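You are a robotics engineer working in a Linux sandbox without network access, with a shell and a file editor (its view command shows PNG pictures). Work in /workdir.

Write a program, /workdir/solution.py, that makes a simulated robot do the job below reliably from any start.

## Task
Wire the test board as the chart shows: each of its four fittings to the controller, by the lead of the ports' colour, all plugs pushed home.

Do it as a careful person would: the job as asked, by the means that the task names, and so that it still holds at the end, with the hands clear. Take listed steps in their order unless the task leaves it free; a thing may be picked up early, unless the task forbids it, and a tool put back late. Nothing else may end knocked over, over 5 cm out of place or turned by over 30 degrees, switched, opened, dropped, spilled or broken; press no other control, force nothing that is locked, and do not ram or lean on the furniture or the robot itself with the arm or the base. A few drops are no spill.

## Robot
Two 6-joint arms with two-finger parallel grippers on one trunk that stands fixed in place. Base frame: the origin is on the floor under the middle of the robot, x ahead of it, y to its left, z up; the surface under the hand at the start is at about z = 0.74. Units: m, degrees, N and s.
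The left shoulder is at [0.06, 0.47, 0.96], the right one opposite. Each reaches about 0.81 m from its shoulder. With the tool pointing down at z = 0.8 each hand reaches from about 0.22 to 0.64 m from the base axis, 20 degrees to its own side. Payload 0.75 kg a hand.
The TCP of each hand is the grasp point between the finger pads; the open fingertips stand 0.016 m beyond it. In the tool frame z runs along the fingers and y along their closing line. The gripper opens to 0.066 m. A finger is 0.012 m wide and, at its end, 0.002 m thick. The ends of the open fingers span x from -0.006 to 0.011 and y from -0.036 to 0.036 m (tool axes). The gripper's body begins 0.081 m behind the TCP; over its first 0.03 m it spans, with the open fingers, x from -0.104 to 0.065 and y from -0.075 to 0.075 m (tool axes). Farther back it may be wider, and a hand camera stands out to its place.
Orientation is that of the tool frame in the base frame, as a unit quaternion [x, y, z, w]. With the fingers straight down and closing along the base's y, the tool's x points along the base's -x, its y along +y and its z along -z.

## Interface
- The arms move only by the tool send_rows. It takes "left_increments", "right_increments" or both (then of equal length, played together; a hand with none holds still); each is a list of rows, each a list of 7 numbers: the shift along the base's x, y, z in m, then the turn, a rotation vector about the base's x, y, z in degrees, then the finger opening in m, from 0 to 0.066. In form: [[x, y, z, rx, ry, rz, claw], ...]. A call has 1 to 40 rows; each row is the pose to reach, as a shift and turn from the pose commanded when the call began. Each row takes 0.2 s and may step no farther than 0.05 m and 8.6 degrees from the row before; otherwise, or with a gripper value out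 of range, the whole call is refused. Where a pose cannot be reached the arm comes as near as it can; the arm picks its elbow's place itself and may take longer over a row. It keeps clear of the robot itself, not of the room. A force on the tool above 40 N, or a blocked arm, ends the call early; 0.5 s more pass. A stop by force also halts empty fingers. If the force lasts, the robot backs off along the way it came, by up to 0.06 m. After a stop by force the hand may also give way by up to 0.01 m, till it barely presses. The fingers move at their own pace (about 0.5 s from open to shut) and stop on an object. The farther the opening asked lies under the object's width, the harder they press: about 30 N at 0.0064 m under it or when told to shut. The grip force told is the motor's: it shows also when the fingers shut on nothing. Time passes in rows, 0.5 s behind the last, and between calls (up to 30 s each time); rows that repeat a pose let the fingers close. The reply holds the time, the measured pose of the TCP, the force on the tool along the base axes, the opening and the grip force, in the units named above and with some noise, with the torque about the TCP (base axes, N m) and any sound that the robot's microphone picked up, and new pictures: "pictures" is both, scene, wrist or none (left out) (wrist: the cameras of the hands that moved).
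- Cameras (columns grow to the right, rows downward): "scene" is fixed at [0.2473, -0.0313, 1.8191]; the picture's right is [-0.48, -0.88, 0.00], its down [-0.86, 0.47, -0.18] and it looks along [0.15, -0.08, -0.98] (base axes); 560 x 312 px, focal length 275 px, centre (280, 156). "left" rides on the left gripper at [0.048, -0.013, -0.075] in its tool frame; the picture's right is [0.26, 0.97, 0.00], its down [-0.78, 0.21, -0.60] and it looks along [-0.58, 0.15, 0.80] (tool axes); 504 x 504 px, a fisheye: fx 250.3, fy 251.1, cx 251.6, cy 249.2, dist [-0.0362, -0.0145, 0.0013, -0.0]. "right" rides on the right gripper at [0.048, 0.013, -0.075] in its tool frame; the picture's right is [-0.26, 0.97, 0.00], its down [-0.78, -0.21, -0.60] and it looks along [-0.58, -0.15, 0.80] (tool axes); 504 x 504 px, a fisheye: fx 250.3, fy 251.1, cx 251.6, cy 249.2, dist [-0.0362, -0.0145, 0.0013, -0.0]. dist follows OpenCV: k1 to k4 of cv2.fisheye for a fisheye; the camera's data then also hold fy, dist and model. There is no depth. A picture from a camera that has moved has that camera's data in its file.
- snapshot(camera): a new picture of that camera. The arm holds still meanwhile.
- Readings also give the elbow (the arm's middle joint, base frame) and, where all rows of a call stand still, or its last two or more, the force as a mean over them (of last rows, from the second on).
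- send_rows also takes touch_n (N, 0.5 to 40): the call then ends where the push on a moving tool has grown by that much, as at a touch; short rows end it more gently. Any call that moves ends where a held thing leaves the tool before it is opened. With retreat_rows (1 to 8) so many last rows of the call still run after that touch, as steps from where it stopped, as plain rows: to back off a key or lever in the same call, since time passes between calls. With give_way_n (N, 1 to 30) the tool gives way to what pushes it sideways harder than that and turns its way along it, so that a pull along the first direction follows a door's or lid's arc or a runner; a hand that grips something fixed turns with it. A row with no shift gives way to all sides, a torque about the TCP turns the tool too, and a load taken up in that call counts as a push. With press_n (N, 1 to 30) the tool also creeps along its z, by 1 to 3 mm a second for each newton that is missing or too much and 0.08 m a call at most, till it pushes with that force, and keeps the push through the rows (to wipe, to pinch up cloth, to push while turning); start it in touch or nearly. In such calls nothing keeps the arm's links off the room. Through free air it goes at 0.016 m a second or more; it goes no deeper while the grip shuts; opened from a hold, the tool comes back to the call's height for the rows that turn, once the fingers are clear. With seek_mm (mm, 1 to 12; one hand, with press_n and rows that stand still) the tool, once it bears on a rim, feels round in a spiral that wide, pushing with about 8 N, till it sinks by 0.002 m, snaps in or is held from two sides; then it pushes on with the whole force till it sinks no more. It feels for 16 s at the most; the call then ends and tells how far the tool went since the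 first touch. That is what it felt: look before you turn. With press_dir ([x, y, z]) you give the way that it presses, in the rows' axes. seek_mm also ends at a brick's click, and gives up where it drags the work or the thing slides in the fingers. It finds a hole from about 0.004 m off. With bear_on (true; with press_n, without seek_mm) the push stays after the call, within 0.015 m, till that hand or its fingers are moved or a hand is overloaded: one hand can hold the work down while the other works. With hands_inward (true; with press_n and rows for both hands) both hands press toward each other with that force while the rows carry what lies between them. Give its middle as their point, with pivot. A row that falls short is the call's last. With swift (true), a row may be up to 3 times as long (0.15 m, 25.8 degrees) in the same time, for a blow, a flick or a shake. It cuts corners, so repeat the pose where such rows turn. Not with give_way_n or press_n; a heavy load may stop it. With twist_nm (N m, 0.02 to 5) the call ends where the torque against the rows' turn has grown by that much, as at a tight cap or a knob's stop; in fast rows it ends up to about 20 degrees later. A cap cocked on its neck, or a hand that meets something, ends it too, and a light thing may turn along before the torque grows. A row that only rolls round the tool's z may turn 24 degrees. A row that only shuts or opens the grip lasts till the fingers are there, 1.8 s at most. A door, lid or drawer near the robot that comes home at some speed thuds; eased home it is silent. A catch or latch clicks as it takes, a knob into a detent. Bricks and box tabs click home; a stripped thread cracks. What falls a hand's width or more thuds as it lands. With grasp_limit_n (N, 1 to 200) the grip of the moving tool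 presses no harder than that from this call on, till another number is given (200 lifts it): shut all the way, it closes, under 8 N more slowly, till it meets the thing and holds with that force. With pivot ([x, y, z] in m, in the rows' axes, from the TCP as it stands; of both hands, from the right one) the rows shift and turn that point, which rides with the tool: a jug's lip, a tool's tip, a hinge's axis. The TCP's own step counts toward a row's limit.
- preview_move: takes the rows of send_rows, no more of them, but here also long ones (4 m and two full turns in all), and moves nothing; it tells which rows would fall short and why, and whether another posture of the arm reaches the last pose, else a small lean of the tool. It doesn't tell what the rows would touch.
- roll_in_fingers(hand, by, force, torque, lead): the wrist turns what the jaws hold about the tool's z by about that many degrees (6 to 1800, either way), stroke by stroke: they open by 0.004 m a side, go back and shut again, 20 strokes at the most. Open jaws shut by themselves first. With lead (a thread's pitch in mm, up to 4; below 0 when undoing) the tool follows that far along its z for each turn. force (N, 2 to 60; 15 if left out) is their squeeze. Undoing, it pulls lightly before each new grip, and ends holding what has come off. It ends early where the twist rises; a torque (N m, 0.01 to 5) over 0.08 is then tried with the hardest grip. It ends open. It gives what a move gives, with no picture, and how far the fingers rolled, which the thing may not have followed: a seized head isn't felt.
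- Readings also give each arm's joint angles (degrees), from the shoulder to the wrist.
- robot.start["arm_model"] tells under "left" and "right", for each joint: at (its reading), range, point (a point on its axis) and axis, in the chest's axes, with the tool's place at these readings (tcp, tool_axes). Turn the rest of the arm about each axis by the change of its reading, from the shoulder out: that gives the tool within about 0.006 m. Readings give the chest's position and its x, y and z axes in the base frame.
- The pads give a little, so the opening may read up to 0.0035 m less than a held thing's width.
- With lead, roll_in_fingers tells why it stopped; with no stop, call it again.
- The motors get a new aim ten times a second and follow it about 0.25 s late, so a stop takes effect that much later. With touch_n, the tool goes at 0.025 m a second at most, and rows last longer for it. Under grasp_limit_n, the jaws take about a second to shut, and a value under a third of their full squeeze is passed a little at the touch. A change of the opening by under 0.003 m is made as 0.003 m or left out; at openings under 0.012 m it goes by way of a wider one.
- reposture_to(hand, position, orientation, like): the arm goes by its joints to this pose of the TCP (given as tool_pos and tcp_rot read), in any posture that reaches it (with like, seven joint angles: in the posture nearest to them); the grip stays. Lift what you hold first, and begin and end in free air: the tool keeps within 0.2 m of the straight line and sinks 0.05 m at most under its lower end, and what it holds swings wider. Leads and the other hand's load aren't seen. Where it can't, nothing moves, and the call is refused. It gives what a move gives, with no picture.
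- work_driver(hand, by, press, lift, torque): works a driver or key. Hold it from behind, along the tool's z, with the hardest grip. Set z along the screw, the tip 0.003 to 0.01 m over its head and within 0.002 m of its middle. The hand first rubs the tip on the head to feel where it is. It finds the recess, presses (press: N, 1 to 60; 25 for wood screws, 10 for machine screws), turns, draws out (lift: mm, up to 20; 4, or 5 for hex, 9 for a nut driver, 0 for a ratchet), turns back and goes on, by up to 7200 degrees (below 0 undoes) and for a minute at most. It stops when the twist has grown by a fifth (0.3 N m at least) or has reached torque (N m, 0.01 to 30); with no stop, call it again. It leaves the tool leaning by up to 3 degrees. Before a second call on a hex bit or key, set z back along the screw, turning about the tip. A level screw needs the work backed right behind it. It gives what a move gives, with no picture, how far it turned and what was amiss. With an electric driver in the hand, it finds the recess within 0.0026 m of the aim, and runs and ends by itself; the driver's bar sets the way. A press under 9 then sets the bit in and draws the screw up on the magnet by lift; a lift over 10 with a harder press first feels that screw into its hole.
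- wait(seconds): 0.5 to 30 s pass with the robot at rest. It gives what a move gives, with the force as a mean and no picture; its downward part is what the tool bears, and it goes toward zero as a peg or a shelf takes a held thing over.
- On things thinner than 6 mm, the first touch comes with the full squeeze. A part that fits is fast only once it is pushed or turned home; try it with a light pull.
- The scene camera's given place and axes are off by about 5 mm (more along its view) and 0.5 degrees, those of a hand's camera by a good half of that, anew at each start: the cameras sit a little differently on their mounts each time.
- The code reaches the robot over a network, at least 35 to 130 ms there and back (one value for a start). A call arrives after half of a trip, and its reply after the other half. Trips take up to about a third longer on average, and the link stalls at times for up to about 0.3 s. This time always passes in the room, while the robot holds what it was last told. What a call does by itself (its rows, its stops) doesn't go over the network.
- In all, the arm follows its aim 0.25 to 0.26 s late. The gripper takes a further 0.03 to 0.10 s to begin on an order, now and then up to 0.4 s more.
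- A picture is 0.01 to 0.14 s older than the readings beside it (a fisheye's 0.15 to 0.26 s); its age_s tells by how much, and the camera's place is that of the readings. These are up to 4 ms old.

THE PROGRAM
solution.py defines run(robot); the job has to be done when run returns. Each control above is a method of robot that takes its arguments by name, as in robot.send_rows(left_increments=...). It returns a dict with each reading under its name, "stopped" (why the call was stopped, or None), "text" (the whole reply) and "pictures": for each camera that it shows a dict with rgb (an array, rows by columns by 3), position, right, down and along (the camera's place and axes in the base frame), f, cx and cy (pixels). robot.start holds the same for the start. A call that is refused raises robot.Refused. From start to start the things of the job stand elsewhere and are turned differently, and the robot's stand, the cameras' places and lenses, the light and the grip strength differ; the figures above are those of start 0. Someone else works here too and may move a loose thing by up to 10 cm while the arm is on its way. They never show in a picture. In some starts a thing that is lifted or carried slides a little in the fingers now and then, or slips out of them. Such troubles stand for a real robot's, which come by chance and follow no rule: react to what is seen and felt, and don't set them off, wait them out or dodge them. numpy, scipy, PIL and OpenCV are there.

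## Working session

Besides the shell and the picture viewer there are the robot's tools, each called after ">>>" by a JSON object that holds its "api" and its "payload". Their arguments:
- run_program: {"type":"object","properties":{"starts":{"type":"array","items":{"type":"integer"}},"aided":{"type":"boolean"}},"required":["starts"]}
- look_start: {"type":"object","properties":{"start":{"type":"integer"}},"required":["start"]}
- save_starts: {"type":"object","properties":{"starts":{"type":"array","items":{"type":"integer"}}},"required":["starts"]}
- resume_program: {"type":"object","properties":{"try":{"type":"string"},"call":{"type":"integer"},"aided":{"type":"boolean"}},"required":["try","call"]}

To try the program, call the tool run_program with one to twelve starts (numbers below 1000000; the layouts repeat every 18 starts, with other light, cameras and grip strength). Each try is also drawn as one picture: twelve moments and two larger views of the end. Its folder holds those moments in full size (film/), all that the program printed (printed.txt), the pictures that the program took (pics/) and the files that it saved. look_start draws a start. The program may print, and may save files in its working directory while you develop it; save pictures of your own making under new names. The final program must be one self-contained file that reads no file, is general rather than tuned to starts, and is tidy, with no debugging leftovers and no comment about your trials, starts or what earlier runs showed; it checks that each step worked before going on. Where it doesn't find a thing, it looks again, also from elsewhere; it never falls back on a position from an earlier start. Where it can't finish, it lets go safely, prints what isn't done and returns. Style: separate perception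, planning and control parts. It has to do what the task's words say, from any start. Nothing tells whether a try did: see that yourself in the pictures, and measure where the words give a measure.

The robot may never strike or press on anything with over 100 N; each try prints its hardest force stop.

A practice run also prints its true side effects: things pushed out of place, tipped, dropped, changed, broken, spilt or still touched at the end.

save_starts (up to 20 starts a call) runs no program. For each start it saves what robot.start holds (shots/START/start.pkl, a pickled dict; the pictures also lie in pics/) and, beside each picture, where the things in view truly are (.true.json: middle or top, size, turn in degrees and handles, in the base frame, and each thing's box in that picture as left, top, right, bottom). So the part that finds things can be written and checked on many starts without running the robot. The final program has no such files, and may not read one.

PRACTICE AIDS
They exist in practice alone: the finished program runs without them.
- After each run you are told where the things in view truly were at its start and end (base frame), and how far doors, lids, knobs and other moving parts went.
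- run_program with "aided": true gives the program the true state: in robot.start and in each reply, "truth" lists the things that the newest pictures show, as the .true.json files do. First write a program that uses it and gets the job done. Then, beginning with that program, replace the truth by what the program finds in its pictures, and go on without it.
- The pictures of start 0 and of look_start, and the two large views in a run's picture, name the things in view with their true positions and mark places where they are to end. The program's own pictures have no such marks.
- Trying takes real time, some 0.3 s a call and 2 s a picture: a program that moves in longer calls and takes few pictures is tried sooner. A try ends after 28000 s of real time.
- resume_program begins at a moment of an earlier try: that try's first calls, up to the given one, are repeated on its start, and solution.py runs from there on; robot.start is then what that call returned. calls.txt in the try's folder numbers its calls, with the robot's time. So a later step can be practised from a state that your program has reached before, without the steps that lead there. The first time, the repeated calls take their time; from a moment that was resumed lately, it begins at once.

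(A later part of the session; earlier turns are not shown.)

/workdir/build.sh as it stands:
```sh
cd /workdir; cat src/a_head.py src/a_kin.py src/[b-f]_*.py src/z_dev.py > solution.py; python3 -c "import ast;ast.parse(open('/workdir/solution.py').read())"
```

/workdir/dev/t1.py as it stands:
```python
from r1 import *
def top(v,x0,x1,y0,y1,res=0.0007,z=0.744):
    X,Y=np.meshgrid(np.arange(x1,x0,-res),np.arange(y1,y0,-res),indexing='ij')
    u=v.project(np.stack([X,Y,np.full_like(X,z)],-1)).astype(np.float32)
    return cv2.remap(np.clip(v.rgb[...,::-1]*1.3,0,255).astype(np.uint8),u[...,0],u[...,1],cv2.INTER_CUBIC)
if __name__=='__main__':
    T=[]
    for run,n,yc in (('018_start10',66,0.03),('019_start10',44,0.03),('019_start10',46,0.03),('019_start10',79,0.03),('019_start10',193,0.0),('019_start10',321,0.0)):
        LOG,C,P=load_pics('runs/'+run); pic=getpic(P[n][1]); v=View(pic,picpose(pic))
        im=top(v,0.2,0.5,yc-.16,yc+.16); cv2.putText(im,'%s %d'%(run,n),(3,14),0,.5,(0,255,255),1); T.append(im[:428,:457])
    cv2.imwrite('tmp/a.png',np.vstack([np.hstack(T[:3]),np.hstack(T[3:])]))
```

```bash
cd /workdir; cat src/b_see.py src/e_arm.py
```

```text
# ---------------------------------------------------------------- perception: pictures

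HUE = {"red": (1, 12), "yellow": (48, 9), "green": (143, 22), "blue": (221, 14)}
LEAST_SATURATION = {"red": 0.32, "yellow": 0.4, "green": 0.2, "blue": 0.3}
CHROMA = {"red": (1, -0.5, -0.5), "yellow": (0.5, 0.5, -1), "green": (-1, 1, 0), "blue": (-1, 0, 1)}


def white_balanced(rgb):
    """The picture without its colour cast; most of what it shows is grey."""
    pixels = rgb[::4, ::4].reshape(-1, 3).astype(np.float32)
    pixels = np.vstack([pixels[(pixels.min(1) > 50) & (pixels.max(1) < 245)], np.ones((1, 3), np.float32)])
    return rgb / np.clip(np.median(pixels / pixels.mean(1, keepdims=True), axis=0), 0.85, 1.15)


class View:
    """A fisheye picture together with the best known pose of its camera."""

    def __init__(self, picture, pose):
        self.pose = pose
        self.rgb = white_balanced(picture["rgb"])
        self.focal = np.array([picture["f"], picture["fy"]])
        self.centre = np.array([picture["cx"], picture["cy"]])
        self.dist = np.array(picture["dist"])
        self.last = np.array(self.rgb.shape[1::-1]) - 1
        self.hsv = cv2.cvtColor(cv2.GaussianBlur(self.rgb, (0, 0), 0.8) / 255, cv2.COLOR_RGB2HSV)
        self.value = np.ascontiguousarray(self.hsv[..., 2])
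        self.masks = {c: self._mask(c) for c in COLOURS}
        self.tints = self.rgb - self.rgb.mean(-1, keepdims=True)
        self.chroma = {c: cv2.GaussianBlur(self.rgb @ np.float32(CHROMA[c]), (0, 0), 0.6) for c in COLOURS}

    def _mask(self, colour):
        hue, saturation, value = np.moveaxis(self.hsv, -1, 0)
        middle, width = HUE[colour]
        mask = (np.abs(wrap(hue - middle)) < width) & (saturation > LEAST_SATURATION[colour])
        return (mask & (saturation * value > 0.05)).astype(np.uint8)

    def tint(self, points):
        """How the colour seen at the points differs from grey."""
        pixels = self.project(points)
        return np.stack([self.sample(self.tints[..., k], pixels) for k in range(3)], -1)

    def pure_tint(self, colour):
        """The usual tint of things of a colour in this picture."""
        return np.median(self.tints[self.masks[colour] > 0], axis=0) if self.masks[colour].any() else np.ones(3)

    def other_colours(self, colour):
        return np.max([mask for other, mask in self.masks.items() if other != colour], axis=0)

    def _stretch(self, angle):
        return 1 + np.polyval(np.r_[self.dist[::-1], 0], angle ** 2)

    def project(self, points):
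        local = (np.asarray(points) - self.pose.p) @ self.pose.R
        radius = np.maximum(np.hypot(local[..., 0], local[..., 1]), 1e-12)
        angle = np.minimum(np.arctan2(radius, local[..., 2]), 1.6)
        return local[..., :2] * (angle * self._stretch(angle) / radius)[..., None] * self.focal + self.centre

    def rays(self, pixels):
        flat = (np.asarray(pixels, float) - self.centre) / self.focal
        radius = np.maximum(np.linalg.norm(flat, axis=-1), 1e-12)
        angle = radius
        for _ in range(8):
            angle = radius / self._stretch(angle)
        local = np.concatenate([flat * (np.sin(angle) / radius)[..., None], np.cos(angle)[..., None]], -1)
        return local @ self.pose.R.T

    def at_height(self, pixels, z):
        """Where the pixels' rays come down to the height z."""
        rays = self.rays(pixels)
        return self.pose.p + rays * ((z - self.pose.p[2]) / np.minimum(rays[..., 2], -1e-3))[..., None]

    def pixel_size(self, points):
        return np.linalg.norm(points - self.pose.p, axis=-1) / self.focal[0]

    def shows(self, points):
        pixels = self.project(points)
        return np.linalg.norm(pixels - self.centre, axis=-1) < self.centre.min()

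    @staticmethod
    def sample(image, pixels):
        return ndimage.map_coordinates(image, [pixels[..., 1], pixels[..., 0]], order=1, output=float)

    def edges(self, colour, inner, outer, reach):
        """Finds where the colour ends near an outline, given as points on it and just outside it.

        Returns the rays through the edge points, and which of them are clear edges.
        """
        pixels = self.project(inner)
        normals = unit(self.project(outer) - pixels)
        steps = np.arange(-reach - 3, reach + 3.01, 0.5)
        profile = self.sample(self.chroma[colour], pixels[:, None] + steps[:, None] * normals[:, None])
        fall = profile[:, 4:-8] - profile[:, 8:-4]
        best = np.argmax(fall * (1 - 0.3 * (steps[6:-6] / reach) ** 2), axis=1)
        window = np.take_along_axis(profile, best[:, None] + np.arange(13), axis=1)
        high, low = window[:, :3].mean(1), window[:, -3:].mean(1)
        share = np.clip((window - low[:, None]) / np.maximum(high - low, 1e-3)[:, None], -0.1, 1.1)
        offset = steps[best] + 0.25 * (share[:, 1:] + share[:, :-1]).sum(1)
        found = pixels + offset[:, None] * normals
        hue = self.hsv[..., 0][tuple(np.clip(np.round(found - 2 * normals).astype(int), 0, self.last).T[::-1])]
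        coloured = np.abs(wrap(hue - HUE[colour][0])) < 1.3 * HUE[colour][1]
        return self.rays(found), coloured & (high > 7) & (low < 0.5 * high)


def jacobian(function, x, steps):
    """The function's value, and its change for a whole step in each variable."""
    value = function(x)
    return value, np.array([function(x + 1e-4 * step) - value for step in np.diag(steps)]).T * 1e4


def robust_fit(misfit, start, spread, scales=(3, 1.5, 0.7, 0.5)):
    """Least squares that keeps near the start and, by ever finer scales, ignores outliers among the misfits."""
    spread = np.broadcast_to(spread, len(start))
    x = np.zeros(len(start))
    for scale in scales:
        error, slope = jacobian(misfit, start + x * spread, spread)
        step = np.zeros_like(x)
        for _ in range(3):
            weighted = slope.T / (scale ** 2 + (error + slope @ step) ** 2)
            step = -np.linalg.solve(weighted @ slope + np.eye(len(x)), weighted @ error + x)
        x += step
    return start + x * spread


# ---------------------------------------------------------------- perception: ports

BLOOM = 0.3  # pixels by which a colour spreads onto black
CIRCLE = np.array([[0, np.cos(a), np.sin(a)] for a in np.radians(np.arange(0, 360, 5))])


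def fit_ring(view, colour, centre, heading, spread=0.02, rim=CIRCLE):
    """Fits a port's ring to the picture. Returns its centre and the share of its rim that agrees."""
    axes = frame(heading)
    spokes = rim @ axes.T
    share = 0.0
    for reach in (4, 2, 2):
        rays, clear = view.edges(colour, centre + RING_RADIUS * spokes, centre + 1.05 * RING_RADIUS * spokes, reach)
        if clear.sum() < 15:
            return centre, 0.0
        rays = rays[clear]

        def misfit(x):
            hits = view.pose.p + rays * (((x - view.pose.p) @ axes[:, 0]) / (rays @ axes[:, 0]))[:, None]
            return (np.linalg.norm(hits - x, axis=1) - RING_RADIUS) / view.pixel_size(x) - BLOOM

        centre = robust_fit(misfit, centre, spread, (reach / 2, 0.7, 0.5))
        share = np.sum(np.abs(misfit(centre)) < 0.8) / len(rim)
    return centre, share


def find_rings(view, heading):
    """All the free ports that the picture shows whole, as (colour, centre)."""
    found = []
    spokes = CIRCLE @ frame(heading).T
    for colour in COLOURS:
        count, labels, stats, _ = cv2.connectedComponentsWithStats(view.masks[colour])
        for label in range(1, count):
            if stats[label, cv2.CC_STAT_AREA] < 40:
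                continue
            rays = view.rays(np.argwhere(labels == label)[:, ::-1])
            middle = unit(rays.mean(0))
            longest = np.sqrt(np.linalg.eigvalsh(np.cov(rays.T))[-1])
            centre = view.pose.p + middle * 0.56 * RING_RADIUS / longest
            if abs(centre[2] - PORT_Z) > 0.07 or middle @ frame(heading)[:, 0] < 0.45:
                continue
            centre, share = fit_ring(view, colour, centre, heading)
            if share < 0.85:
                continue
            hole, band, face = (view.project(centre + r * spokes) for r in (0.001, 0.0075, 0.0145))
            chroma = view.chroma[colour]
            strength = np.median(view.sample(chroma, band))
            hollow = view.sample(chroma, hole).mean() < 0.7 * strength
            on_black = np.median(view.sample(view.value, face)) < 0.7 * np.median(view.sample(view.value, band))
            if hollow and on_black and np.percentile(view.sample(chroma, face), 80) < 0.35 * strength:
                found.append((colour, centre))
    return found


# ---------------------------------------------------------------- perception: plugs

DBG=[]
SIGHT = 0.33  # how far from the camera plugs are looked for
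FADE = 0.25  # pixels by which a plug's colour ends inside its outline
NOSE_UP = 1.4  # degrees by which shading makes a held plug look raised at its nose
CORNERS = np.array(list(itertools.product((-1.0, 1.0), repeat=3)))
BOX_EDGES = np.array([(i, j) for i in range(8) for j in range(i) if np.sum(CORNERS[i] != CORNERS[j]) == 1])
AXIS_CROSS = np.cross(np.eye(3)[:, None], np.eye(3)).reshape(3, 9)


def body_clearance(eye, rays, plug):
    """How far each ray passes outside the plug's body, a rounded box (below zero: through it)."""
    half = BODY_HALF - BODY_ROUND
    rays, centre = rays @ plug.R, (plug.p - eye) @ plug.R
    sides = unit((rays @ AXIS_CROSS).reshape(-1, 3, 3))
    depth = (np.abs(sides @ centre) - np.abs(sides) @ half).max(1)
    corners = centre + CORNERS * half
    across = corners - (rays @ corners.T)[..., None] * rays[:, None]
    begin = across[:, BOX_EDGES[:, 0]]
    along = across[:, BOX_EDGES[:, 1]] - begin
    t = np.clip(-(begin * along).sum(-1) / np.maximum((along * along).sum(-1), 1e-14), 0, 1)
    gap = np.linalg.norm(begin + t[..., None] * along, axis=-1).min(1)
    return np.where(depth < 0, depth, gap) - BODY_ROUND


def body_outline(eye, plug, count=80):
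    """Points round the body's outline as seen from the eye, but for the sleeve, and the outward directions."""
    distance = np.linalg.norm(plug.p - eye)
    sight = (plug.p - eye) / distance
    first = unit(np.cross(sight, [0.3, 0.9, 0.1]))
    plane = np.array([first, np.cross(sight, first)])
    balls = plug.place(CORNERS * (BODY_HALF - BODY_ROUND))[:, None] + BODY_ROUND * CIRCLE[::3, 1:] @ plane
    balls = balls.reshape(-1, 3) - eye
    flat = (balls @ plane.T) * (distance / (balls @ sight))[:, None]
    hull = flat[cv2.convexHull(np.float32(flat * 1000), returnPoints=False)[:, 0]]
    hull = np.vstack([hull, hull[:1]])
    run = np.r_[0, np.cumsum(np.linalg.norm(np.diff(hull, axis=0), axis=1))]
    stops = np.linspace(0, run[-1], count, endpoint=False)
    points = np.c_[np.interp(stops, run, hull[:, 0]), np.interp(stops, run, hull[:, 1])]
    tangent = unit(np.roll(points, -1, 0) - np.roll(points, 1, 0))
    outward = np.c_[tangent[:, 1], -tangent[:, 0]]
    outward *= np.sign(np.sum(outward * points))
    points = plug.p + points @ plane
    rays = unit(points - eye)
    sleeve = plug.place(SLEEVE[:, :1] * [1, 0, 0]) - eye
    gaps = np.linalg.norm(sleeve - (rays @ sleeve.T)[..., None] * rays[:, None], axis=-1) - SLEEVE[:, 1]
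    bare = gaps.min(1) > 0.0007
    return points[bare], outward[bare] @ plane


def fit_plug(view, colour, pose_of, start, spread, reaches):
    """Fits the body of a plug whose pose is pose_of(x). Returns x and the share of the outline that agrees."""
    start, spread = np.array(start, float), np.array(spread, float)
    x, share = start, 0.0
    for reach in reaches:
        points, outward = body_outline(view.pose.p, pose_of(x))
        rays, clear = view.edges(colour, points, points + 0.0005 * outward, reach)
        if clear.sum() < 15:
            return x, 0.0
        rays = rays[clear]

        def misfit(guess):
            plug = pose_of(guess)
            return body_clearance(view.pose.p, rays, plug) / view.pixel_size(plug.p) + FADE

        x = robust_fit(misfit, x, spread, (reach / 2, 0.7, 0.5))
        share = np.sum(np.abs(misfit(x)) < 0.9) / len(points)
    return x, share


def lying_pose(x):
    return Pose(x[:3], frame(x[3]))


def tail_score(view, colour, plug, shifts=np.zeros(3)):
    """How much the picture looks like a black sleeve and then a cord behind the (shifted) body, up to 2."""

    def sample(image, points):
        return view.sample(image, view.project(shifts[..., None, :] + plug.place(points)))

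    sleeve = [sample(view.value, [[-x - d, y, z] for d in (0, 0.002) for y in (-0.001, 0.001)]).mean(-1)
              for x, z in ((0.02, 0.001), (0.018, 0.004))]
    beside = sample(view.value, [[x, y, -0.007] for x in (-0.035, 0.035) for y in (-0.016, 0.016)])
    cord = [sample(view.masks[colour], [[-x, y, -0.002] for y in np.arange(-0.006, 0.0061, 0.0015)]).max(-1)
            for x in (0.031, 0.035, 0.039)]
    return 1 - np.min(sleeve, axis=0) / np.maximum(beside.max(-1), 0.05) + np.mean(cord, axis=0)


def likeness(view, colour, mask, plug, shifts):
    """How much the picture looks like the plug at each shift: colour up to its outline, and a tail behind it."""
    points, outward = body_outline(view.pose.p, plug, 32)
    inside, outside = (view.sample(mask, view.project(shifts[:, None] + points + d * outward)).mean(1)
                       for d in (-0.002, 0.002))
    return inside - 0.6 * outside + 0.25 * tail_score(view, colour, plug, shifts) + 0.05 * plug.R[0, 0]


def plug_cores(view, mask, allowed):
    """Groups of allowed places on the table where a mask is as thick as a plug's body."""
    thickness = cv2.distanceTransform(mask, cv2.DIST_L2, 5)
    pixels = np.argwhere(thickness > 2)[:, ::-1]
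    places = view.at_height(pixels, LYING_Z)
    sizes = view.pixel_size(places)
    thick = (thickness[pixels[:, 1], pixels[:, 0]] * sizes > 0.0042) & (sizes < SIGHT / view.focal[0]) & allowed(places)
    cores = np.zeros_like(mask)
    cores[pixels[thick, 1], pixels[thick, 0]] = 1
    count, labels = cv2.connectedComponents(cores)
    groups = [labels[pixels[:, 1], pixels[:, 0]] == label for label in range(1, count)]
    return [np.unique(np.round(places[group] / 0.003), axis=0) * [0.003, 0.003, 0] + LYING_Z * UP
            for group in groups if 1e-5 < np.sum(sizes[group] ** 2) < 1.3e-3]


def find_plugs(view, colour, allowed):
    """The poses of the plugs of a colour that lie on the allowed places, also side by side or under a cord."""
    gaps = cv2.morphologyEx(view.masks[colour], cv2.MORPH_CLOSE, np.ones((13, 13)))
    mask = view.masks[colour] | gaps & cv2.dilate(view.other_colours(colour), np.ones((5, 5)))
    found = []
    for places in plug_cores(view, mask, allowed):
        for _ in range(2):
            for plug in found:
                places = places[np.any(np.abs(plug.inverse().place(places)) > [0.025, 0.011, 1], axis=1)]
            if not len(places):
                break
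            middle, headings = places.mean(0), np.arange(-180, 180, 12.0)
            scores = np.array([likeness(view, colour, mask, Pose(middle, frame(h)), places - middle) for h in headings])
            heading, place = np.unravel_index(np.argmax(scores), scores.shape)
            if scores.max() < 0.8:
                break
            x, share = fit_plug(view, colour, lying_pose, [*places[place], headings[heading]],
                                [0.008, 0.008, 0.008, 12], (5, 3, 2, 2))
            plug = lying_pose(x)
            doubt = 0.004 + 12 * view.pixel_size(plug.p)
            whole = view.shows(plug.place(CORNERS * BODY_HALF)).all()
            DBG.append((colour, x.round(3), round(share,2), round(float(tail_score(view, colour, plug)),2), round(scores.max(),2), whole))
            if share < 0.4 or not whole or not -2 * doubt < x[2] - LYING_Z < 0.05 or tail_score(view, colour, plug) < 1:
                break
            if x[2] < LYING_Z + doubt:
                plug = Pose(view.at_height(view.project(plug.p), LYING_Z), plug.R)
            if all(np.linalg.norm(plug.p - other.p) > 0.01 for other in found):
                found.append(plug)
    return found


def nudged(plug, x):
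    """The plug shifted by x[:3] and turned by x[3:], along its own axes."""
    return plug @ Pose(x[:3], turn(x[3:]))


def track_plug(view, colour, expected, spread):
    """Fits a plug near an expected pose; spread tells how far it may be off along and about its own axes."""
    x, share = fit_plug(view, colour, lambda x: nudged(expected, x), np.zeros(6), spread, (8, 5, 3, 2, 2))
    return nudged(expected, x), share


def track_held(view, colour, expected):
    """Fits a plug between the shut fingers, where it may have slid or pivoted."""
    plug, _ = track_plug(view, colour, expected, [0.003, 0.0015, 0.003, 0.05, 8, 0.05])
    pivot = turn_of(expected.R.T @ plug.R)[1] + NOSE_UP
    if abs(pivot) > 3.5:
        expected = Pose(plug.p, expected.R @ turn([0, pivot, 0]))
    return track_plug(view, colour, expected, [0.0015, 0.0015, 0.0015, 0.05, 0.05, 0.05])


def plug_standout(view, colour, seat):
    """How far a plug stands out of its port, from the ring's top to where its sleeve begins. None: no plug is seen."""
    face = seat.place([PIN_TIP - PIN_LENGTH, 0, 0])
    heading = heading_of(seat.R[:, 0])
    centre, share = fit_ring(view, colour, face, heading, [0.0004, 0.003, 0.003], CIRCLE[CIRCLE[:, 2] > -0.1])
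    seat = Pose(seat.p + (centre - face) * (share > 0.5), frame(heading))
    body = view.project(seat.place([[x, y, 0.007] for x in np.linspace(-0.012, 0, 7) for y in (-0.003, 0, 0.003)]))
    if view.sample(view.masks[colour], body).mean() < 0.5:
        return None
    out = np.arange(-0.005, 0.011, 0.0001)
    strip = seat.place([[[SLEEVE[0, 0] - d, y, SLEEVE[0, 1]] for y in (-0.001, 0, 0.001)] for d in out])
    profile = view.sample(view.chroma[colour], view.project(strip)).mean(1)
    return out[np.argmin(ndimage.gaussian_filter1d(profile, 5, order=1))]



# ---------------------------------------------------------------- perception: cords

CELL = 0.002


def cheapest_way(costs, first, last):
    """The cells along the way through a grid that has the least sum of costs."""
    index = np.arange(costs.size).reshape(costs.shape)
    pairs = [(index[:, :-1], index[:, 1:], 1), (index[:-1], index[1:], 1),
             (index[:-1, :-1], index[1:, 1:], 1.41), (index[:-1, 1:], index[1:, :-1], 1.41)]
    begins, ends, lengths = (np.concatenate([np.broadcast_to(pair[k], pair[0].shape).ravel() for pair in pairs])
                             for k in range(3))
    graph = sparse.csr_matrix((lengths * (costs.flat[begins] + costs.flat[ends]), (begins, ends)), (costs.size,) * 2)
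    before = csgraph.dijkstra(graph, directed=False, indices=index[tuple(last)], return_predecessors=True)[1]
    way = [index[tuple(first)]]
    while before[way[-1]] >= 0:
        way.append(before[way[-1]])
    return np.column_stack(np.unravel_index(way, costs.shape))


def trace_lead(view, colour, ends):
    """Points along a lead from one plug to the other, as if it lay flat on the table. None: it is not seen."""
    noses, tails = (view.at_height(view.project([end.place([x, 0, 0]) for end in ends]), LYING_Z) for x in (0, -0.03))
    corner = tails.min(0) - [0.24, 0.2, 0]
    size = ((tails.max(0) + [0.1, 0.2, 0] - corner) / CELL).astype(int)[:2]
    grid = corner + CELL * np.dstack([*np.indices(size), np.zeros(size)])
    tints, pure = view.tint(grid), view.pure_tint(colour)
    own = np.clip(tints @ pure / (pure @ pure), 0, 1) * (unit(tints) @ unit(pure) > 0.8)
    hidden = ndimage.maximum_filter(view.sample(view.other_colours(colour), view.project(grid)), 3)
    costs = np.where(view.shows(grid), 1 / (own ** 2 + 0.05 * hidden + 0.004), 8)
    cells = tuple(cheapest_way(costs, *np.round((tails - corner) / CELL).astype(int)[:, :2]).T)
    if np.sum(own[cells] > 0.2) * CELL < 0.5 * CORD_LENGTH:
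        return None
    cord = ndimage.gaussian_filter1d(grid[cells], 2, axis=0, mode="nearest")
    return np.vstack([noses[0], cord[::3], noses[1]])


def first_on_top(view, colours, cords):
    """For each crossing of two traced cords, whether the first one lies over the second."""
    steps = crossings(*cords)[0][:, None] + [-0.15, 0, 0.15]
    points = np.dstack([np.interp(steps, np.arange(len(values)), values) for values in cords[0].T])
    seen = view.tint(points).mean(1)
    shares = seen @ np.linalg.pinv([view.pure_tint(colour) for colour in colours])
    return shares[:, 0] > shares[:, 1]


def trace_cord(view, colour, plug):
    """Poses along the cord behind a lying plug, at the height of the plug's middle and with x toward the plug."""
    across = np.arange(-0.005, 0.0051, 0.0005)
    places, heading, lost = [plug.place([-0.022, 0, 0]), plug.place([-0.028, 0, 0])], heading_of(plug.R[:, 0]), 0
    holds = []
    while len(holds) < 14 and lost < 3:
        ahead = Pose(places[-1], frame(heading)) @ Pose([-0.006, 0, 0], np.eye(3))
        seen = view.sample(view.masks[colour], view.project(ahead.place([[0, y, -0.003] for y in across])))
        lost = 0 if seen.sum() > 3 and view.shows(ahead.p) else lost + 1
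        places.append(ahead.p if lost else ahead.place([0, seen @ across / seen.sum(), 0]))
        heading = heading_of(places[-3] - places[-1])
        if not lost:
            holds.append(Pose(places[-1], frame(heading)))
    return holds


def clutter(view, colour, hold, own, reach):
    """The share of the fingers' room at a hold, out to reach on either side, that other cords and plugs take.

    own is the half width of what is to be gripped.
    """
    room = np.array([[x, y, 0] for x in np.linspace(-0.013, 0.007, 11) for y in np.linspace(-reach, reach, 21)])
    pixels = view.project(hold.place(room))
    beside = view.sample(view.masks[colour], pixels) * (np.abs(room[:, 1]) > own + 0.004)
    return np.maximum(view.sample(view.other_colours(colour), pixels), beside).mean()


def cord_over(view, colour, plug):
    """Whether another lead's cord lies across a plug's body in the picture."""
    pixels = view.project(plug.place([[x, y, 0.004] for x in np.linspace(-0.012, 0.012, 13)
                                      for y in np.linspace(-0.004, 0.004, 5)]))
    return view.sample(view.other_colours(colour), pixels).mean() > 0.1
# ---------------------------------------------------------------- control

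class Setback(Exception):
    """A step did not work; the job goes on from a fresh look."""


class Arm:
    """Moves one hand to true poses, making up for the friction and the give of its joints."""

    FRICTION = np.array([0.3, 0.72, 0.5, 0.17, 0.15, 0.2])  # degrees by which a moving joint trails its command
    STIFFNESS = np.array([75, 210, 225, 50, 80, 30])  # N m per radian

    def __init__(self, robot, side):
        self.robot, self.side = robot, side
        self.sign = 1 if side == "left" else -1
        self.model = ArmModel(robot.start, side)
        self.lag = np.zeros(6)  # by how much the commanded joints lead the read ones
        self.popped = False  # whether a plug was heard coming out
        self._read(robot.start)
        self.opening = min(self.width, 0.066)

    def _read(self, reply):
        joints = np.array(reply[f"{self.side}_joint angles"])[self.model.chain.used]
        tool, slope = self.model.chain.forward(joints)
        shift = np.radians(slope[:3])
        rounding = np.linalg.solve(shift @ shift.T + 1e-5 * np.eye(3), reply[f"{self.side}_tool_pos"] - tool.p)
        self.joints = joints + shift.T @ rounding
        self.width = reply[f"{self.side}_width"]
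        self.heard = str(reply.get("heard") or "")
        self.stopped = reply["stopped"]
        self.popped = self.popped or "pop" in self.heard

    @property
    def tool(self):
        return self.model.tool(self.joints)

    def _call(self, control, **arguments):
        try:
            self._read(control(**arguments))
        except self.robot.Refused as refusal:
            raise Setback(f"the {self.side} hand was refused a move: {refusal}") from None

    def _command(self, last, path=(), holds=1):
        """Commands the poses of the path and then the joints given, in rows that are short enough."""
        command = self.model.chain.forward(self.joints + self.lag)[0]
        rows = [np.zeros(6)]
        for pose in [*path, self.model.chain.forward(last)[0]]:
            row = np.r_[pose.p - command.p, turn_of(pose.R @ command.R.T)]
            step = row - rows[-1]
            parts = int(max(np.linalg.norm(step[:3]) / 0.04, np.linalg.norm(step[3:]) / 7.5)) + 1
            rows += list(np.linspace(rows[-1], row, parts + 1)[1:])
        rows = [[*map(float, row), float(self.opening)] for row in rows[1:] + rows[-1:] * holds]
        self._call(self.robot.send_rows, **{f"{self.side}_increments": rows})
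        self.lag = np.zeros(6) if self.stopped else last - self.joints

    def _target(self, goal):
        joints, reached = self.model.joints_for(goal)
        if not reached:
            raise Setback(f"the {self.side} hand does not reach {goal.p.round(3)}")
        return joints

    def move(self, goal, step=0.03, touching=False):
        """Goes straight to a pose; touching tells that the hand may meet something on the way."""
        chain, target, before = self.model.chain, self._target(goal), self.joints
        way = np.clip((target - before) / 0.06, -1, 1)
        lag = self.FRICTION * way + 0.5 * (1 - np.abs(way)) * np.clip(self.lag, -self.FRICTION, self.FRICTION)
        first, last = before + lag, target + lag
        coarse = [chain.forward(joints)[0] for joints in np.linspace(first, last, 9)]
        fastest = 8 * max(np.linalg.norm(turn_of(b.R @ a.R.T)) for a, b in zip(coarse, coarse[1:]))
        count = int(np.clip(np.ceil(max(np.linalg.norm(coarse[-1].p - coarse[0].p) / step, fastest / 6)), 2, 36))
        path = [Pose(place, chain.forward(joints)[0].R) for place, joints
                in zip(np.linspace(coarse[0].p, coarse[-1].p, count + 1), np.linspace(first, last, count + 1))]
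        self._command(last, path[1:-1])
        if self.stopped:
            raise Setback(f"the {self.side} hand was stopped: {self.stopped}")
        if np.abs(self.lag).max() > 20:
            self.reposture(goal)
        elif not touching:
            moved = self.joints - before
            self.lag = np.where(np.abs(moved) > 0.2, 0.3 * self.lag + 0.7 * self.FRICTION * np.sign(moved), self.lag)
            self.lag = np.clip(self.lag, -1.2 * self.FRICTION, 1.2 * self.FRICTION)

    def settle(self, goal, tolerance, **options):
        """Goes to a pose in free air and corrects until the readings agree."""
        for _ in range(3):
            self.move(goal, **options)
            if np.linalg.norm(self.tool.p - goal.p) < tolerance:
                break

    def reposture(self, goal):
        """Goes to a pose in free air by the joints, which brings a flipped wrist back to the usual posture."""
        target = self._target(goal)
        read = self.model.chain.forward(target)[0]
        like = np.zeros(7)
        like[self.model.chain.used] = target
        self._call(self.robot.reposture_to, hand=self.side, position=read.p.tolist(),
                   orientation=Rotation.from_matrix(read.R).as_quat().tolist(), like=like.tolist())
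        self.lag = np.clip(target - self.joints, -self.FRICTION, self.FRICTION)

    def lean(self, goal, point, axis, force):
        """Aims at a pose, with the joints leading by what it takes to push along the axis at that point."""
        target = self._target(goal)
        slope = self.model.chain.forward(target + self.model.error[:6])[1]
        way = np.clip(np.linalg.solve(slope, np.r_[axis, 0, 0, 0]) / 0.3, -1, 1)
        torque = slope.T @ np.r_[axis, np.cross(point - goal.p, axis)] * force
        last = target + self.FRICTION * way + np.degrees(torque / self.STIFFNESS)
        self._command(last, [self.model.chain.forward((self.joints + self.lag + last) / 2)[0]])

    def relax(self):
        """Takes the command back to where the hand stands, so that it no longer pushes."""
        self._command(self.joints, [self.model.chain.forward(self.joints + share * self.lag)[0] for share in (0.6, 0.3)])

    def fingers(self, opening):
        self.opening = opening
        self._command(self.joints + self.lag, holds=3)

    def look(self):
        picture = self.robot.snapshot(camera=self.side)["pictures"][self.side]
        return View(picture, self.model.camera(self.joints, self.model.error))
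```

```bash
cd /workdir; cat src/a_kin.py src/c_cal.py src/z_dev.py; cat dev/t6.py dev/s.py dev/e1.py; ls runs | tail -30
```

```text
class Kinematics:
    """One arm's chain of six joints; angles in degrees."""

    def __init__(self, start, side):
        model = start["arm_model"][side]
        chest = Pose(start["chest position"], np.array(start["chest axes"]).T)
        self.used = [i for i, axis in enumerate(model["axis"]) if any(axis)]
        self.zero = np.array(model["at"])[self.used]
        self.low, self.high = np.array(model["range"])[self.used].T
        self.points = chest.place(np.array(model["point"])[self.used])
        self.axes = unit(np.array(model["axis"])[self.used] @ chest.R.T)
        self.tool = chest @ Pose(model["tcp"], orthonormal(np.array(model["tool_axes"]).T))

    def forward(self, joints):
        """The tool's pose, and how it shifts (m) and turns (rad) per radian of each joint."""
        p, R = np.zeros(3), np.eye(3)
        axes, points = np.empty((6, 3)), np.empty((6, 3))
        for i, angle in enumerate(joints - self.zero):
            axes[i], points[i] = R @ self.axes[i], p + R @ self.points[i]
            R = R @ turn(self.axes[i] * angle)
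            p = points[i] - R @ self.points[i]
        tool = Pose(p, R) @ self.tool
        return tool, np.vstack([np.cross(axes, tool.p - points).T, axes.T])

    def inverse(self, goal, joints):
        """The angles for the goal, searched from the given ones, and whether they reach it."""
        for _ in range(25):
            tool, slope = self.forward(joints)
            error = np.r_[goal.p - tool.p, np.radians(turn_of(goal.R @ tool.R.T))]
            if np.abs(error).max() < 1e-5:
                return joints, True
            step = np.linalg.solve(slope.T @ slope + 1e-6 * np.eye(6), slope.T @ error)
            joints = np.clip(joints + np.degrees(step) * min(1, 0.4 / np.abs(step).max()), self.low, self.high)
        return joints, False


# ---------------------------------------------------------------- perception: the board and the arms' errors

class ArmModel:
    """Where a hand and its camera truly are: the read joints have offsets, and the camera sits off its place."""

    SPREAD = np.array([1.5, 1, 1, 2.5, 2.5, 3.5] + [0.003] * 3 + [0.3] * 3)
    USUAL_JOINTS = np.array([40.0, 25, 75, 0, 55, 40])

    def __init__(self, start, side):
        self.chain = Kinematics(start, side)
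        joints = np.array(start[f"{side}_joint angles"])[self.chain.used]
        picture = start["pictures"][side]
        camera = Pose(picture["position"], orthonormal(np.array([picture[k] for k in ("right", "down", "along")]).T))
        self.mount = self.chain.forward(joints)[0].inverse() @ camera
        self.error = np.zeros(12)

    def tool(self, joints):
        return self.chain.forward(joints + self.error[:6])[0]

    def camera(self, joints, error):
        return self.chain.forward(joints + error[:6])[0] @ self.mount @ Pose(error[6:9], turn(error[9:]))

    def joints_for(self, tool):
        """The joint readings that bring the tool truly to a pose in the usual posture, and whether they can be had."""
        joints, reached = self.chain.inverse(tool, self.USUAL_JOINTS)
        if joints[4] < 0:
            flipped = np.r_[joints[:3], wrap(joints[3] + 180), -joints[4], wrap(joints[5] + 180)]
            joints, reached = self.chain.inverse(tool, flipped)
        joints = joints - self.error[:6]
        return joints, reached and np.all((joints > self.chain.low + 1) & (joints < self.chain.high - 1))


class Port:
    def __init__(self, colour, centre):
        self.colour, self.centre = colour, np.array(centre)
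        self.plugged = False
        self.side, self.joints = None, None  # the arm that put the plug in, and its joints then
        self.standout = 0.0  # how far the plug looked to stand out when it had just snapped in
        self.failures = 0


class Board:
    """The row of ports. It is fitted to all the sightings so far, together with the errors of both arms."""

    def __init__(self, models):
        self.models = models
        self.heading = 0.0
        self.ports = []
        self.sightings = []

    @property
    def axis(self):
        """The way in which a plug goes in."""
        return frame(self.heading)[:, 0]

    def gap(self, points):
        """How far points lie in front of the ports' faces."""
        return (self.ports[0].centre - points) @ self.axis

    def seat(self, port, standoff=-PIN_LENGTH, roll=0.0):
        """The pose of a plug in line with a port, its tip so far in front of the face."""
        return Pose(port.centre - (PIN_TIP + standoff) * self.axis, frame(self.heading, 0, roll))

    def open_table(self, eye, colour, places):
        """Which places lie in front of the ports, and are not seen through a seated plug of that colour."""
        clear, rays = self.gap(places) > 0.005, unit(places - eye)
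        for port in self.ports:
            if port.colour == colour and port.plugged:
                for point in self.seat(port).place([[-0.01, 0, 0], [0, 0, 0], [0.01, 0, 0]]):
                    clear &= np.linalg.norm(np.cross(rays, point - eye), axis=1) > 0.013
        return clear

    def record(self, side, joints, view):
        """Keeps the rings that a picture shows."""
        local = view.pose.inverse()
        rings = [(colour, local.place(centre)) for colour, centre in find_rings(view, self.heading)]
        if rings:
            self.sightings.append((side, joints, rings))

    def _cameras(self, errors):
        return [self.models[side].camera(joints, errors[side]) for side, joints, _ in self.sightings]

    def _seen_rings(self):
        cameras = self._cameras({side: model.error for side, model in self.models.items()})
        return [(index, colour, local, camera.place(local))
                for index, (camera, sighting) in enumerate(zip(cameras, self.sightings)) for colour, local in sighting[2]]

    def gather_ports(self):
        """Groups the rings seen into ports, at most two of a colour, from left to right."""
        self.ports = []
        seen = self._seen_rings()
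        if not seen:
            return
        front = np.median([place[0] for *_, place in seen])
        for colour in COLOURS:
            places = np.array([p for _, c, _, p in seen if c == colour and abs(p[0] - front) < 0.07]).reshape(-1, 3)
            for _ in range(2):
                if len(places):
                    close = np.abs(places[:, None, 1] - places[:, 1]) < 0.045
                    group = close[np.argmax(close.sum(1))]
                    self.ports.append(Port(colour, np.median(places[group], axis=0)))
                    places = places[np.abs(places[:, 1] - self.ports[-1].centre[1]) > 0.06]
        self.ports.sort(key=lambda port: -port.centre[1])

    def refine(self):
        matches = []
        for index, colour, local, place in self._seen_rings():
            gaps = [np.linalg.norm(port.centre - place) if port.colour == colour else 1 for port in self.ports]
            if min(gaps) < 0.055:
                matches.append((index, int(np.argmin(gaps)), local))
        views, ports, seen = (np.array(column) for column in zip(*matches))
        ranges = np.linalg.norm(seen, axis=1)

        def centres(x):
            along = x[27:]
            return np.c_[np.full(len(along), x[24]), along, np.full(len(along), x[26])] @ frame(x[25]).T

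        def misfit(x):
            cameras = self._cameras({"left": x[:12], "right": x[12:24]})
            eyes, axes = np.array([c.p for c in cameras]), np.array([c.R for c in cameras])
            expected = np.einsum("ni,nij->nj", centres(x)[ports] - eyes[views], axes[views])
            return np.r_[250 * (unit(expected) - unit(seen)).ravel(),
                         (np.linalg.norm(expected, axis=1) - ranges) / (0.15 * ranges ** 2)]

        local = np.array([port.centre for port in self.ports]) @ frame(self.heading)
        prior = np.r_[np.zeros(24), np.median(local[:, 0]), 0, PORT_Z, local[:, 1]]
        spread = np.r_[ArmModel.SPREAD, ArmModel.SPREAD, 0.05, 5, 0.001, np.full(len(local), 0.05)]
        x = robust_fit(misfit, prior, spread, (20, 6, 2, 0.8, 0.6))
        self.models["left"].error, self.models["right"].error, self.heading = x[:12], x[12:24], x[25]
        for port, centre in zip(self.ports, centres(x)):
            port.centre = centre



import pickle as _pk
np.set_printoptions(precision=3, suppress=True, linewidth=200)
_LOG = []; _ST = {}
def note(tag, *a, arm=None, colour=None, plug=None, view=None, hole=None, prior=None, job=None):
    extra = ''
    rec = dict(tag=tag, a=a, n=_ST['n'])
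    if plug is not None:
        rec.update(side=arm.side, colour=colour, plug=(plug.p, plug.R), tool=(arm.tool.p, arm.tool.R), truth=_ST.get('truth'), joints=arm.joints)
        T = [t for t in _ST.get('truth') or [] if t['name'] == colour + ' plug']
        if T:
            t = min(T, key=lambda t: np.linalg.norm(plug.p - t['centre']))
            extra = 'true %s yaw %s tilt %s est-true %s' % (t['centre'], t['yaw'] + 90, t['tilt'], ((plug.p - t['centre']) * 1000).round(1))
    if view is not None: rec.update(cam=(view.pose.p, view.pose.R), pic=_ST['pic'])
    if prior is not None: rec.update(prior=(prior.p, prior.R))
    if job is not None: rec.update(loose={c: [(p.p, p.R) for p in v] for c, v in job.loose.items()}, ports=[(p.colour, p.centre, p.plugged, p.failures) for p in job.board.ports], heading=job.board.heading, errors={s: m.error for s, m in job.models.items()}, relays=dict(job.relays))
    if hole is not None: rec.update(hole=hole)
    _LOG.append(rec)
    _ST['out'].write(' '.join(['%d' % _ST['n'], tag] + [str(round(x, 4) if isinstance(x, float) else x) for x in a] + [extra]) + '\n'); _ST['out'].flush()
class _Spy:
    def __init__(s, robot): s.r = robot; s.start = robot.start; s.Refused = robot.Refused
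    def __getattr__(s, name):
        def call(**kw):
            r = getattr(s.r, name)(**kw); _ST['n'] += 1
            if r.get('truth'): _ST['truth'] = r['truth']
            for p in r.get('pictures', {}).values(): _ST['pic'] = p
            _ST['calls'].append((name, kw, {k: v for k, v in r.items() if k not in ('pictures', 'text') and (k != 'truth' or name == 'snapshot')}))
            if 'pop' in str(r.get('heard')) or 'thud' in str(r.get('heard')): note('HEARD', r.get('heard'))
            return r
        return call
_run = run
def run(robot):
    _ST.update(n=0, out=open('notes.txt', 'w'), calls=[])
    _pk.dump(dict(robot.start), open('start.pkl', 'wb'))
    try:
        _run(_Spy(robot))
        T = [t for t in robot.snapshot(camera='scene').get('truth') or [] if t['name'].endswith('plug')]
        if T:
            m = np.median([t['centre'] for t in T], axis=0)
            note('END', len(T), ' '.join('%s%d,%d' % (t['name'][0], round((t['centre'][0] - m[0]) * 1000), round((t['centre'][2] - 0.779) * 1000)) for t in T if abs(t['centre'][0] - m[0]) > 0.0006 or abs(t['centre'][2] - 0.779) > 0.0016))
    finally: _pk.dump((_LOG, _ST['calls']), open('log.pkl', 'wb'))
from t1 import *
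def show(b,p): return '%d,%d'%(p.p[0]*1000,p.p[1]*1000)
for d in sorted(glob.glob('runs/022*'),key=lambda d:int(d.split('start')[1]))[:4]:
    LOG,C,P=load_pics(d); b,models,loose=restore(d,[e for e in LOG if e['tag']=='map'][0]); leads=[Lead.of(b,loose,c) for c in COLOURS]; TG=[]
    for e in LOG:
        if e['tag']!='OVER': continue
        v=calview(P,e['n'],models); cs=e['a']; L=[leads[COLOURS.index(c)] for c in cs]; R=[trace_lead(v,c,l.ends) for c,l in zip(cs,L)]; top_=first_on_top(v,cs,R)
        if len(top_): TG.append(Tangle.of(L,R,top_))
    print(d,'ports y',b.ports[3].centre[:2]); cnt=dict.fromkeys(COLOURS,0)
    while any(loose.values()):
        t0=time.time(); leads=[Lead.of(b,loose,c) for c in COLOURS]; m=next_move(models,b,leads,TG,lambda c:cnt[c]<4); col=m.port.colour; loose[col].remove(m.plug)
        s='  %s %s %s'%([(list(map(int,t.counts)),float(t.cost)) for t in TG],col,show(b,m.plug))
        if m.spots:
            c,sp=best_spot(models[m.side],b,m.grip.held(),m.spots); loose[col].append(sp); cnt[col]+=1; s+=' ~> %s c%.1f'%(show(b,sp),m.cost)
            TG=[t.moved(m.plug,sp) if m.plug in t.strands else t for t in TG]
            for t in TG:
                if m.plug in t.strands: t.strands[sp]=t.strands.pop(m.plug); t.__dict__.pop('cost',None)
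        else: m.port.plugged=True; s+=' -> %d cover %.1f'%(b.ports.index(m.port),sum(l.cover(m.plug) for l in leads)); TG=[t.plugged(m.plug) for t in TG]
        print(s,'%.1fs'%(time.time()-t0))
import sys,glob,pickle,re,numpy as np
np.set_printoptions(precision=1,suppress=True,linewidth=200)
V=len(sys.argv)>2
for d in sorted(glob.glob(f'/workdir/runs/{sys.argv[1]}*'),key=lambda d:int(d.split('start')[1])):
    if V and sys.argv[2]!='all' and d.split('start')[1] not in sys.argv[2:]: continue
    try: LOG,C=pickle.load(open(d+'/log.pkl','rb'))
    except Exception: print(d,'no log'); continue
    out=[]
    for e in LOG:
        t,a=e['tag'],e['a']
        if t=='PLAN':
            s=('\n  %d %s%d,%d,%d>%d %s%d c%.0f'%(e['n'],a[0][0],a[1][0]*1000,a[1][1]*1000,a[2],a[4][1]*1000,a[5][0],a[6],a[9]) if V else '|%s'%a[0][0])+('T' if a[10] else '')+('~' if a[11] else '')
        elif t=='push': s='%s%d'%('+' if 'snap' in a[1] else 'X%s@%d '%(a[0],e['n']),a[2])
        elif t=='check':
            s='%s:%s'%(a[0][0],'BARE' if a[3] else 'none' if a[1] is None else '%.1f'%(a[1]*1000))
            if not V and a[1] is not None and a[1]<a[2]+0.0012: continue
        elif t=='SEARCH': s='S'
        elif t=='HINT': s='h' if not a[2] else 'h?'
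        elif t=='LAY' and not V: continue
        elif t.isupper(): s='%s@%d(%s)'%(t,e['n'],' '.join(str(np.round(x,3).tolist() if isinstance(x,(np.ndarray,float)) else x) for x in a)[:60])
        else: continue
        out.append(s)
    print(d.split('/')[-1],len(C),' '.join(out).replace('S S','SS').replace('S S','SS')[:3000 if V else 900],'##',re.sub(r'\n',' / ',open(d+'/printed.txt').read())[-80:])
import sys,glob,pickle,numpy as np
for run in sys.argv[1:]:
  for d in sorted(glob.glob(f'/workdir/runs/{run}*'),key=lambda d:int(d.split('start')[1])):
    LOG,C=pickle.load(open(d+'/log.pkl','rb'))
    T=[]
    for nm,kw,r in C[::-1]:
        for t in r.get('truth') or []:
            if t['name'].endswith('plug') and len(T)<8 and all(abs(t['centre'][1]-u['centre'][1])>0.02 for u in T): T.append(t)
    if not T: print(d,'-'); continue
    T.sort(key=lambda t:-t['centre'][1])
    print(d.split('/')[-1],' '.join('%s(%d,%d)'%(t['name'][0],(t['yaw']+180)%180-90,t['tilt']-90) for t in T))
017_start7
018_start1
018_start10
018_start3
018_start5
018_start6
018_start8
018_start9
019_start10
019_start15
019_start16
019_start8
020_start10
020_start11
020_start12
020_start13
020_start14
020_start17
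021_start16
021_start17
021_start6
021_start8
022_start10
022_start15
022_start16
022_start26
022_start28
022_start33
022_start34
022_start8
```

```bash
cd /workdir; sh build.sh; python3 dev/t6.py
```

```text
runs/022_start8 ports y [0.4928 0.0401]
  [([-1, -1], 4.0)] green 395,-44 ~> 353,-10 c13.2 4.0s
  [([-1, 0], 4.0)] red 400,19 ~> 353,-173 c8.7 3.6s
  [([0, 0], 0.0)] green 353,-10 -> 4 cover 0.0 0.6s
  [([0, 0], 0.0)] yellow 447,286 -> 2 cover 0.0 0.2s
  [([0, 0], 0.0)] red 364,67 ~> 352,39 c6.3 0.8s
  [([0, 0], 0.0)] yellow 410,334 -> 1 cover 0.0 0.2s
  [([0, 0], 0.0)] red 352,39 ~> 407,151 c1.1 1.3s
  [([0, 0], 0.0)] red 353,-173 -> 3 cover 0.4 0.3s
  [([0, 0], 0.0)] green 380,-100 ~> 384,-273 c3.4 1.3s
  [([0, 0], 0.0)] blue 410,-142 -> 5 cover 0.0 0.2s
  [([0, 0], 0.0)] blue 413,-201 -> 6 cover 0.0 0.1s
  [([0, 0], 0.0)] green 384,-273 -> 7 cover 0.0 0.2s
  [([0, 0], 0.0)] red 407,151 -> 0 cover 0.1 0.3s
runs/022_start10 ports y [0.4958 0.0291]
  [([-2, -2], 16.0)] green 429,-34 ~> 385,-19 c6.4 2.9s
  [([-2, -1], 16.0)] red 451,10 ~> 384,-132 c7.3 4.6s
  [([-1, -1], 0.0)] red 422,63 ~> 411,143 c3.6 1.1s
  [([-1, -1], 0.0)] yellow 399,219 -> 2 cover 0.0 0.4s
  [([-1, -1], 0.0)] yellow 403,279 -> 1 cover 0.0 0.5s
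  [([-1, -1], 0.0)] green 426,-92 -> 7 cover 0.0 0.9s
  [([-1, 0], 0.0)] blue 443,-170 -> 5 cover 0.0 0.3s
  [([-1, 0], 0.0)] blue 415,-222 -> 6 cover 0.0 0.2s
  [([-1, 0], 0.0)] red 384,-132 ~> 409,-132 c6.7 2.1s
  [([-1, 0], 0.0)] green 385,-19 -> 4 cover 0.0 0.8s
  [([-1, 0], 0.0)] red 409,-132 -> 3 cover 0.1 1.0s
  [([0, 0], 0.0)] red 411,143 -> 0 cover 0.1 0.6s
runs/022_start15 ports y [0.5479 0.0885]
  [([0, 1], 0.0), ([-1, -1], 0.0)] red 458,141 ~> 482,203 c6.4 1.5s
  [([0, 1], 0.0), ([-1, -1], 0.0)] yellow 379,200 -> 2 cover 0.5 0.4s
  [([0, 1], 0.0), ([-1, -1], 0.0)] yellow 356,255 -> 1 cover 0.0 0.3s
  [([0, 1], 0.0), ([-1, -1], 0.0)] red 489,87 -> 3 cover 0.0 0.9s
  [([0, 1], 0.0), ([-1, -1], 0.0)] blue 462,-94 -> 5 cover 0.0 4.5s
  [([0, 1], 0.0), ([-1, 0], 0.0)] blue 429,-146 -> 6 cover 0.0 0.8s
  [([0, 1], 0.0), ([-1, 0], 0.0)] red 482,203 -> 0 cover 0.2 0.2s
  [([0, 1], 0.0), ([-1, 0], 0.0)] green 409,63 -> 4 cover 0.0 1.5s
  [([0, 0], 0.0), ([-1, 0], 0.0)] green 413,-17 -> 7 cover 3.0 0.3s
runs/022_start16 ports y [0.4963 0.131 ]
  [([-1, -1], 0.0)] green 450,26 ~> 410,-31 c2.0 2.3s
  [([-1, -1], 0.0)] green 437,85 -> 4 cover 0.0 0.7s
  [([-1, -1], 0.0)] yellow 402,420 ~> 386,123 c9.3 8.5s
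  [([-1, -1], 0.0)] red 454,223 -> 0 cover 0.0 0.7s
  [([-1, 0], 0.0)] red 432,167 ~> 411,231 c6.3 2.1s
  [([-1, 0], 0.0)] yellow 386,123 -> 2 cover 0.2 0.5s
  [([0, 0], 0.0)] yellow 430,368 -> 1 cover 0.5 0.2s
  [([1, 0], 4.0)] blue 442,-141 -> 5 cover 0.0 0.8s
  [([1, 0], 4.0)] blue 409,-191 -> 6 cover 0.0 0.8s
  [([1, 0], 4.0)] red 411,231 -> 3 cover 0.1 0.8s
  [([1, 1], 4.0)] green 410,-31 -> 7 cover 0.1 0.3s
```

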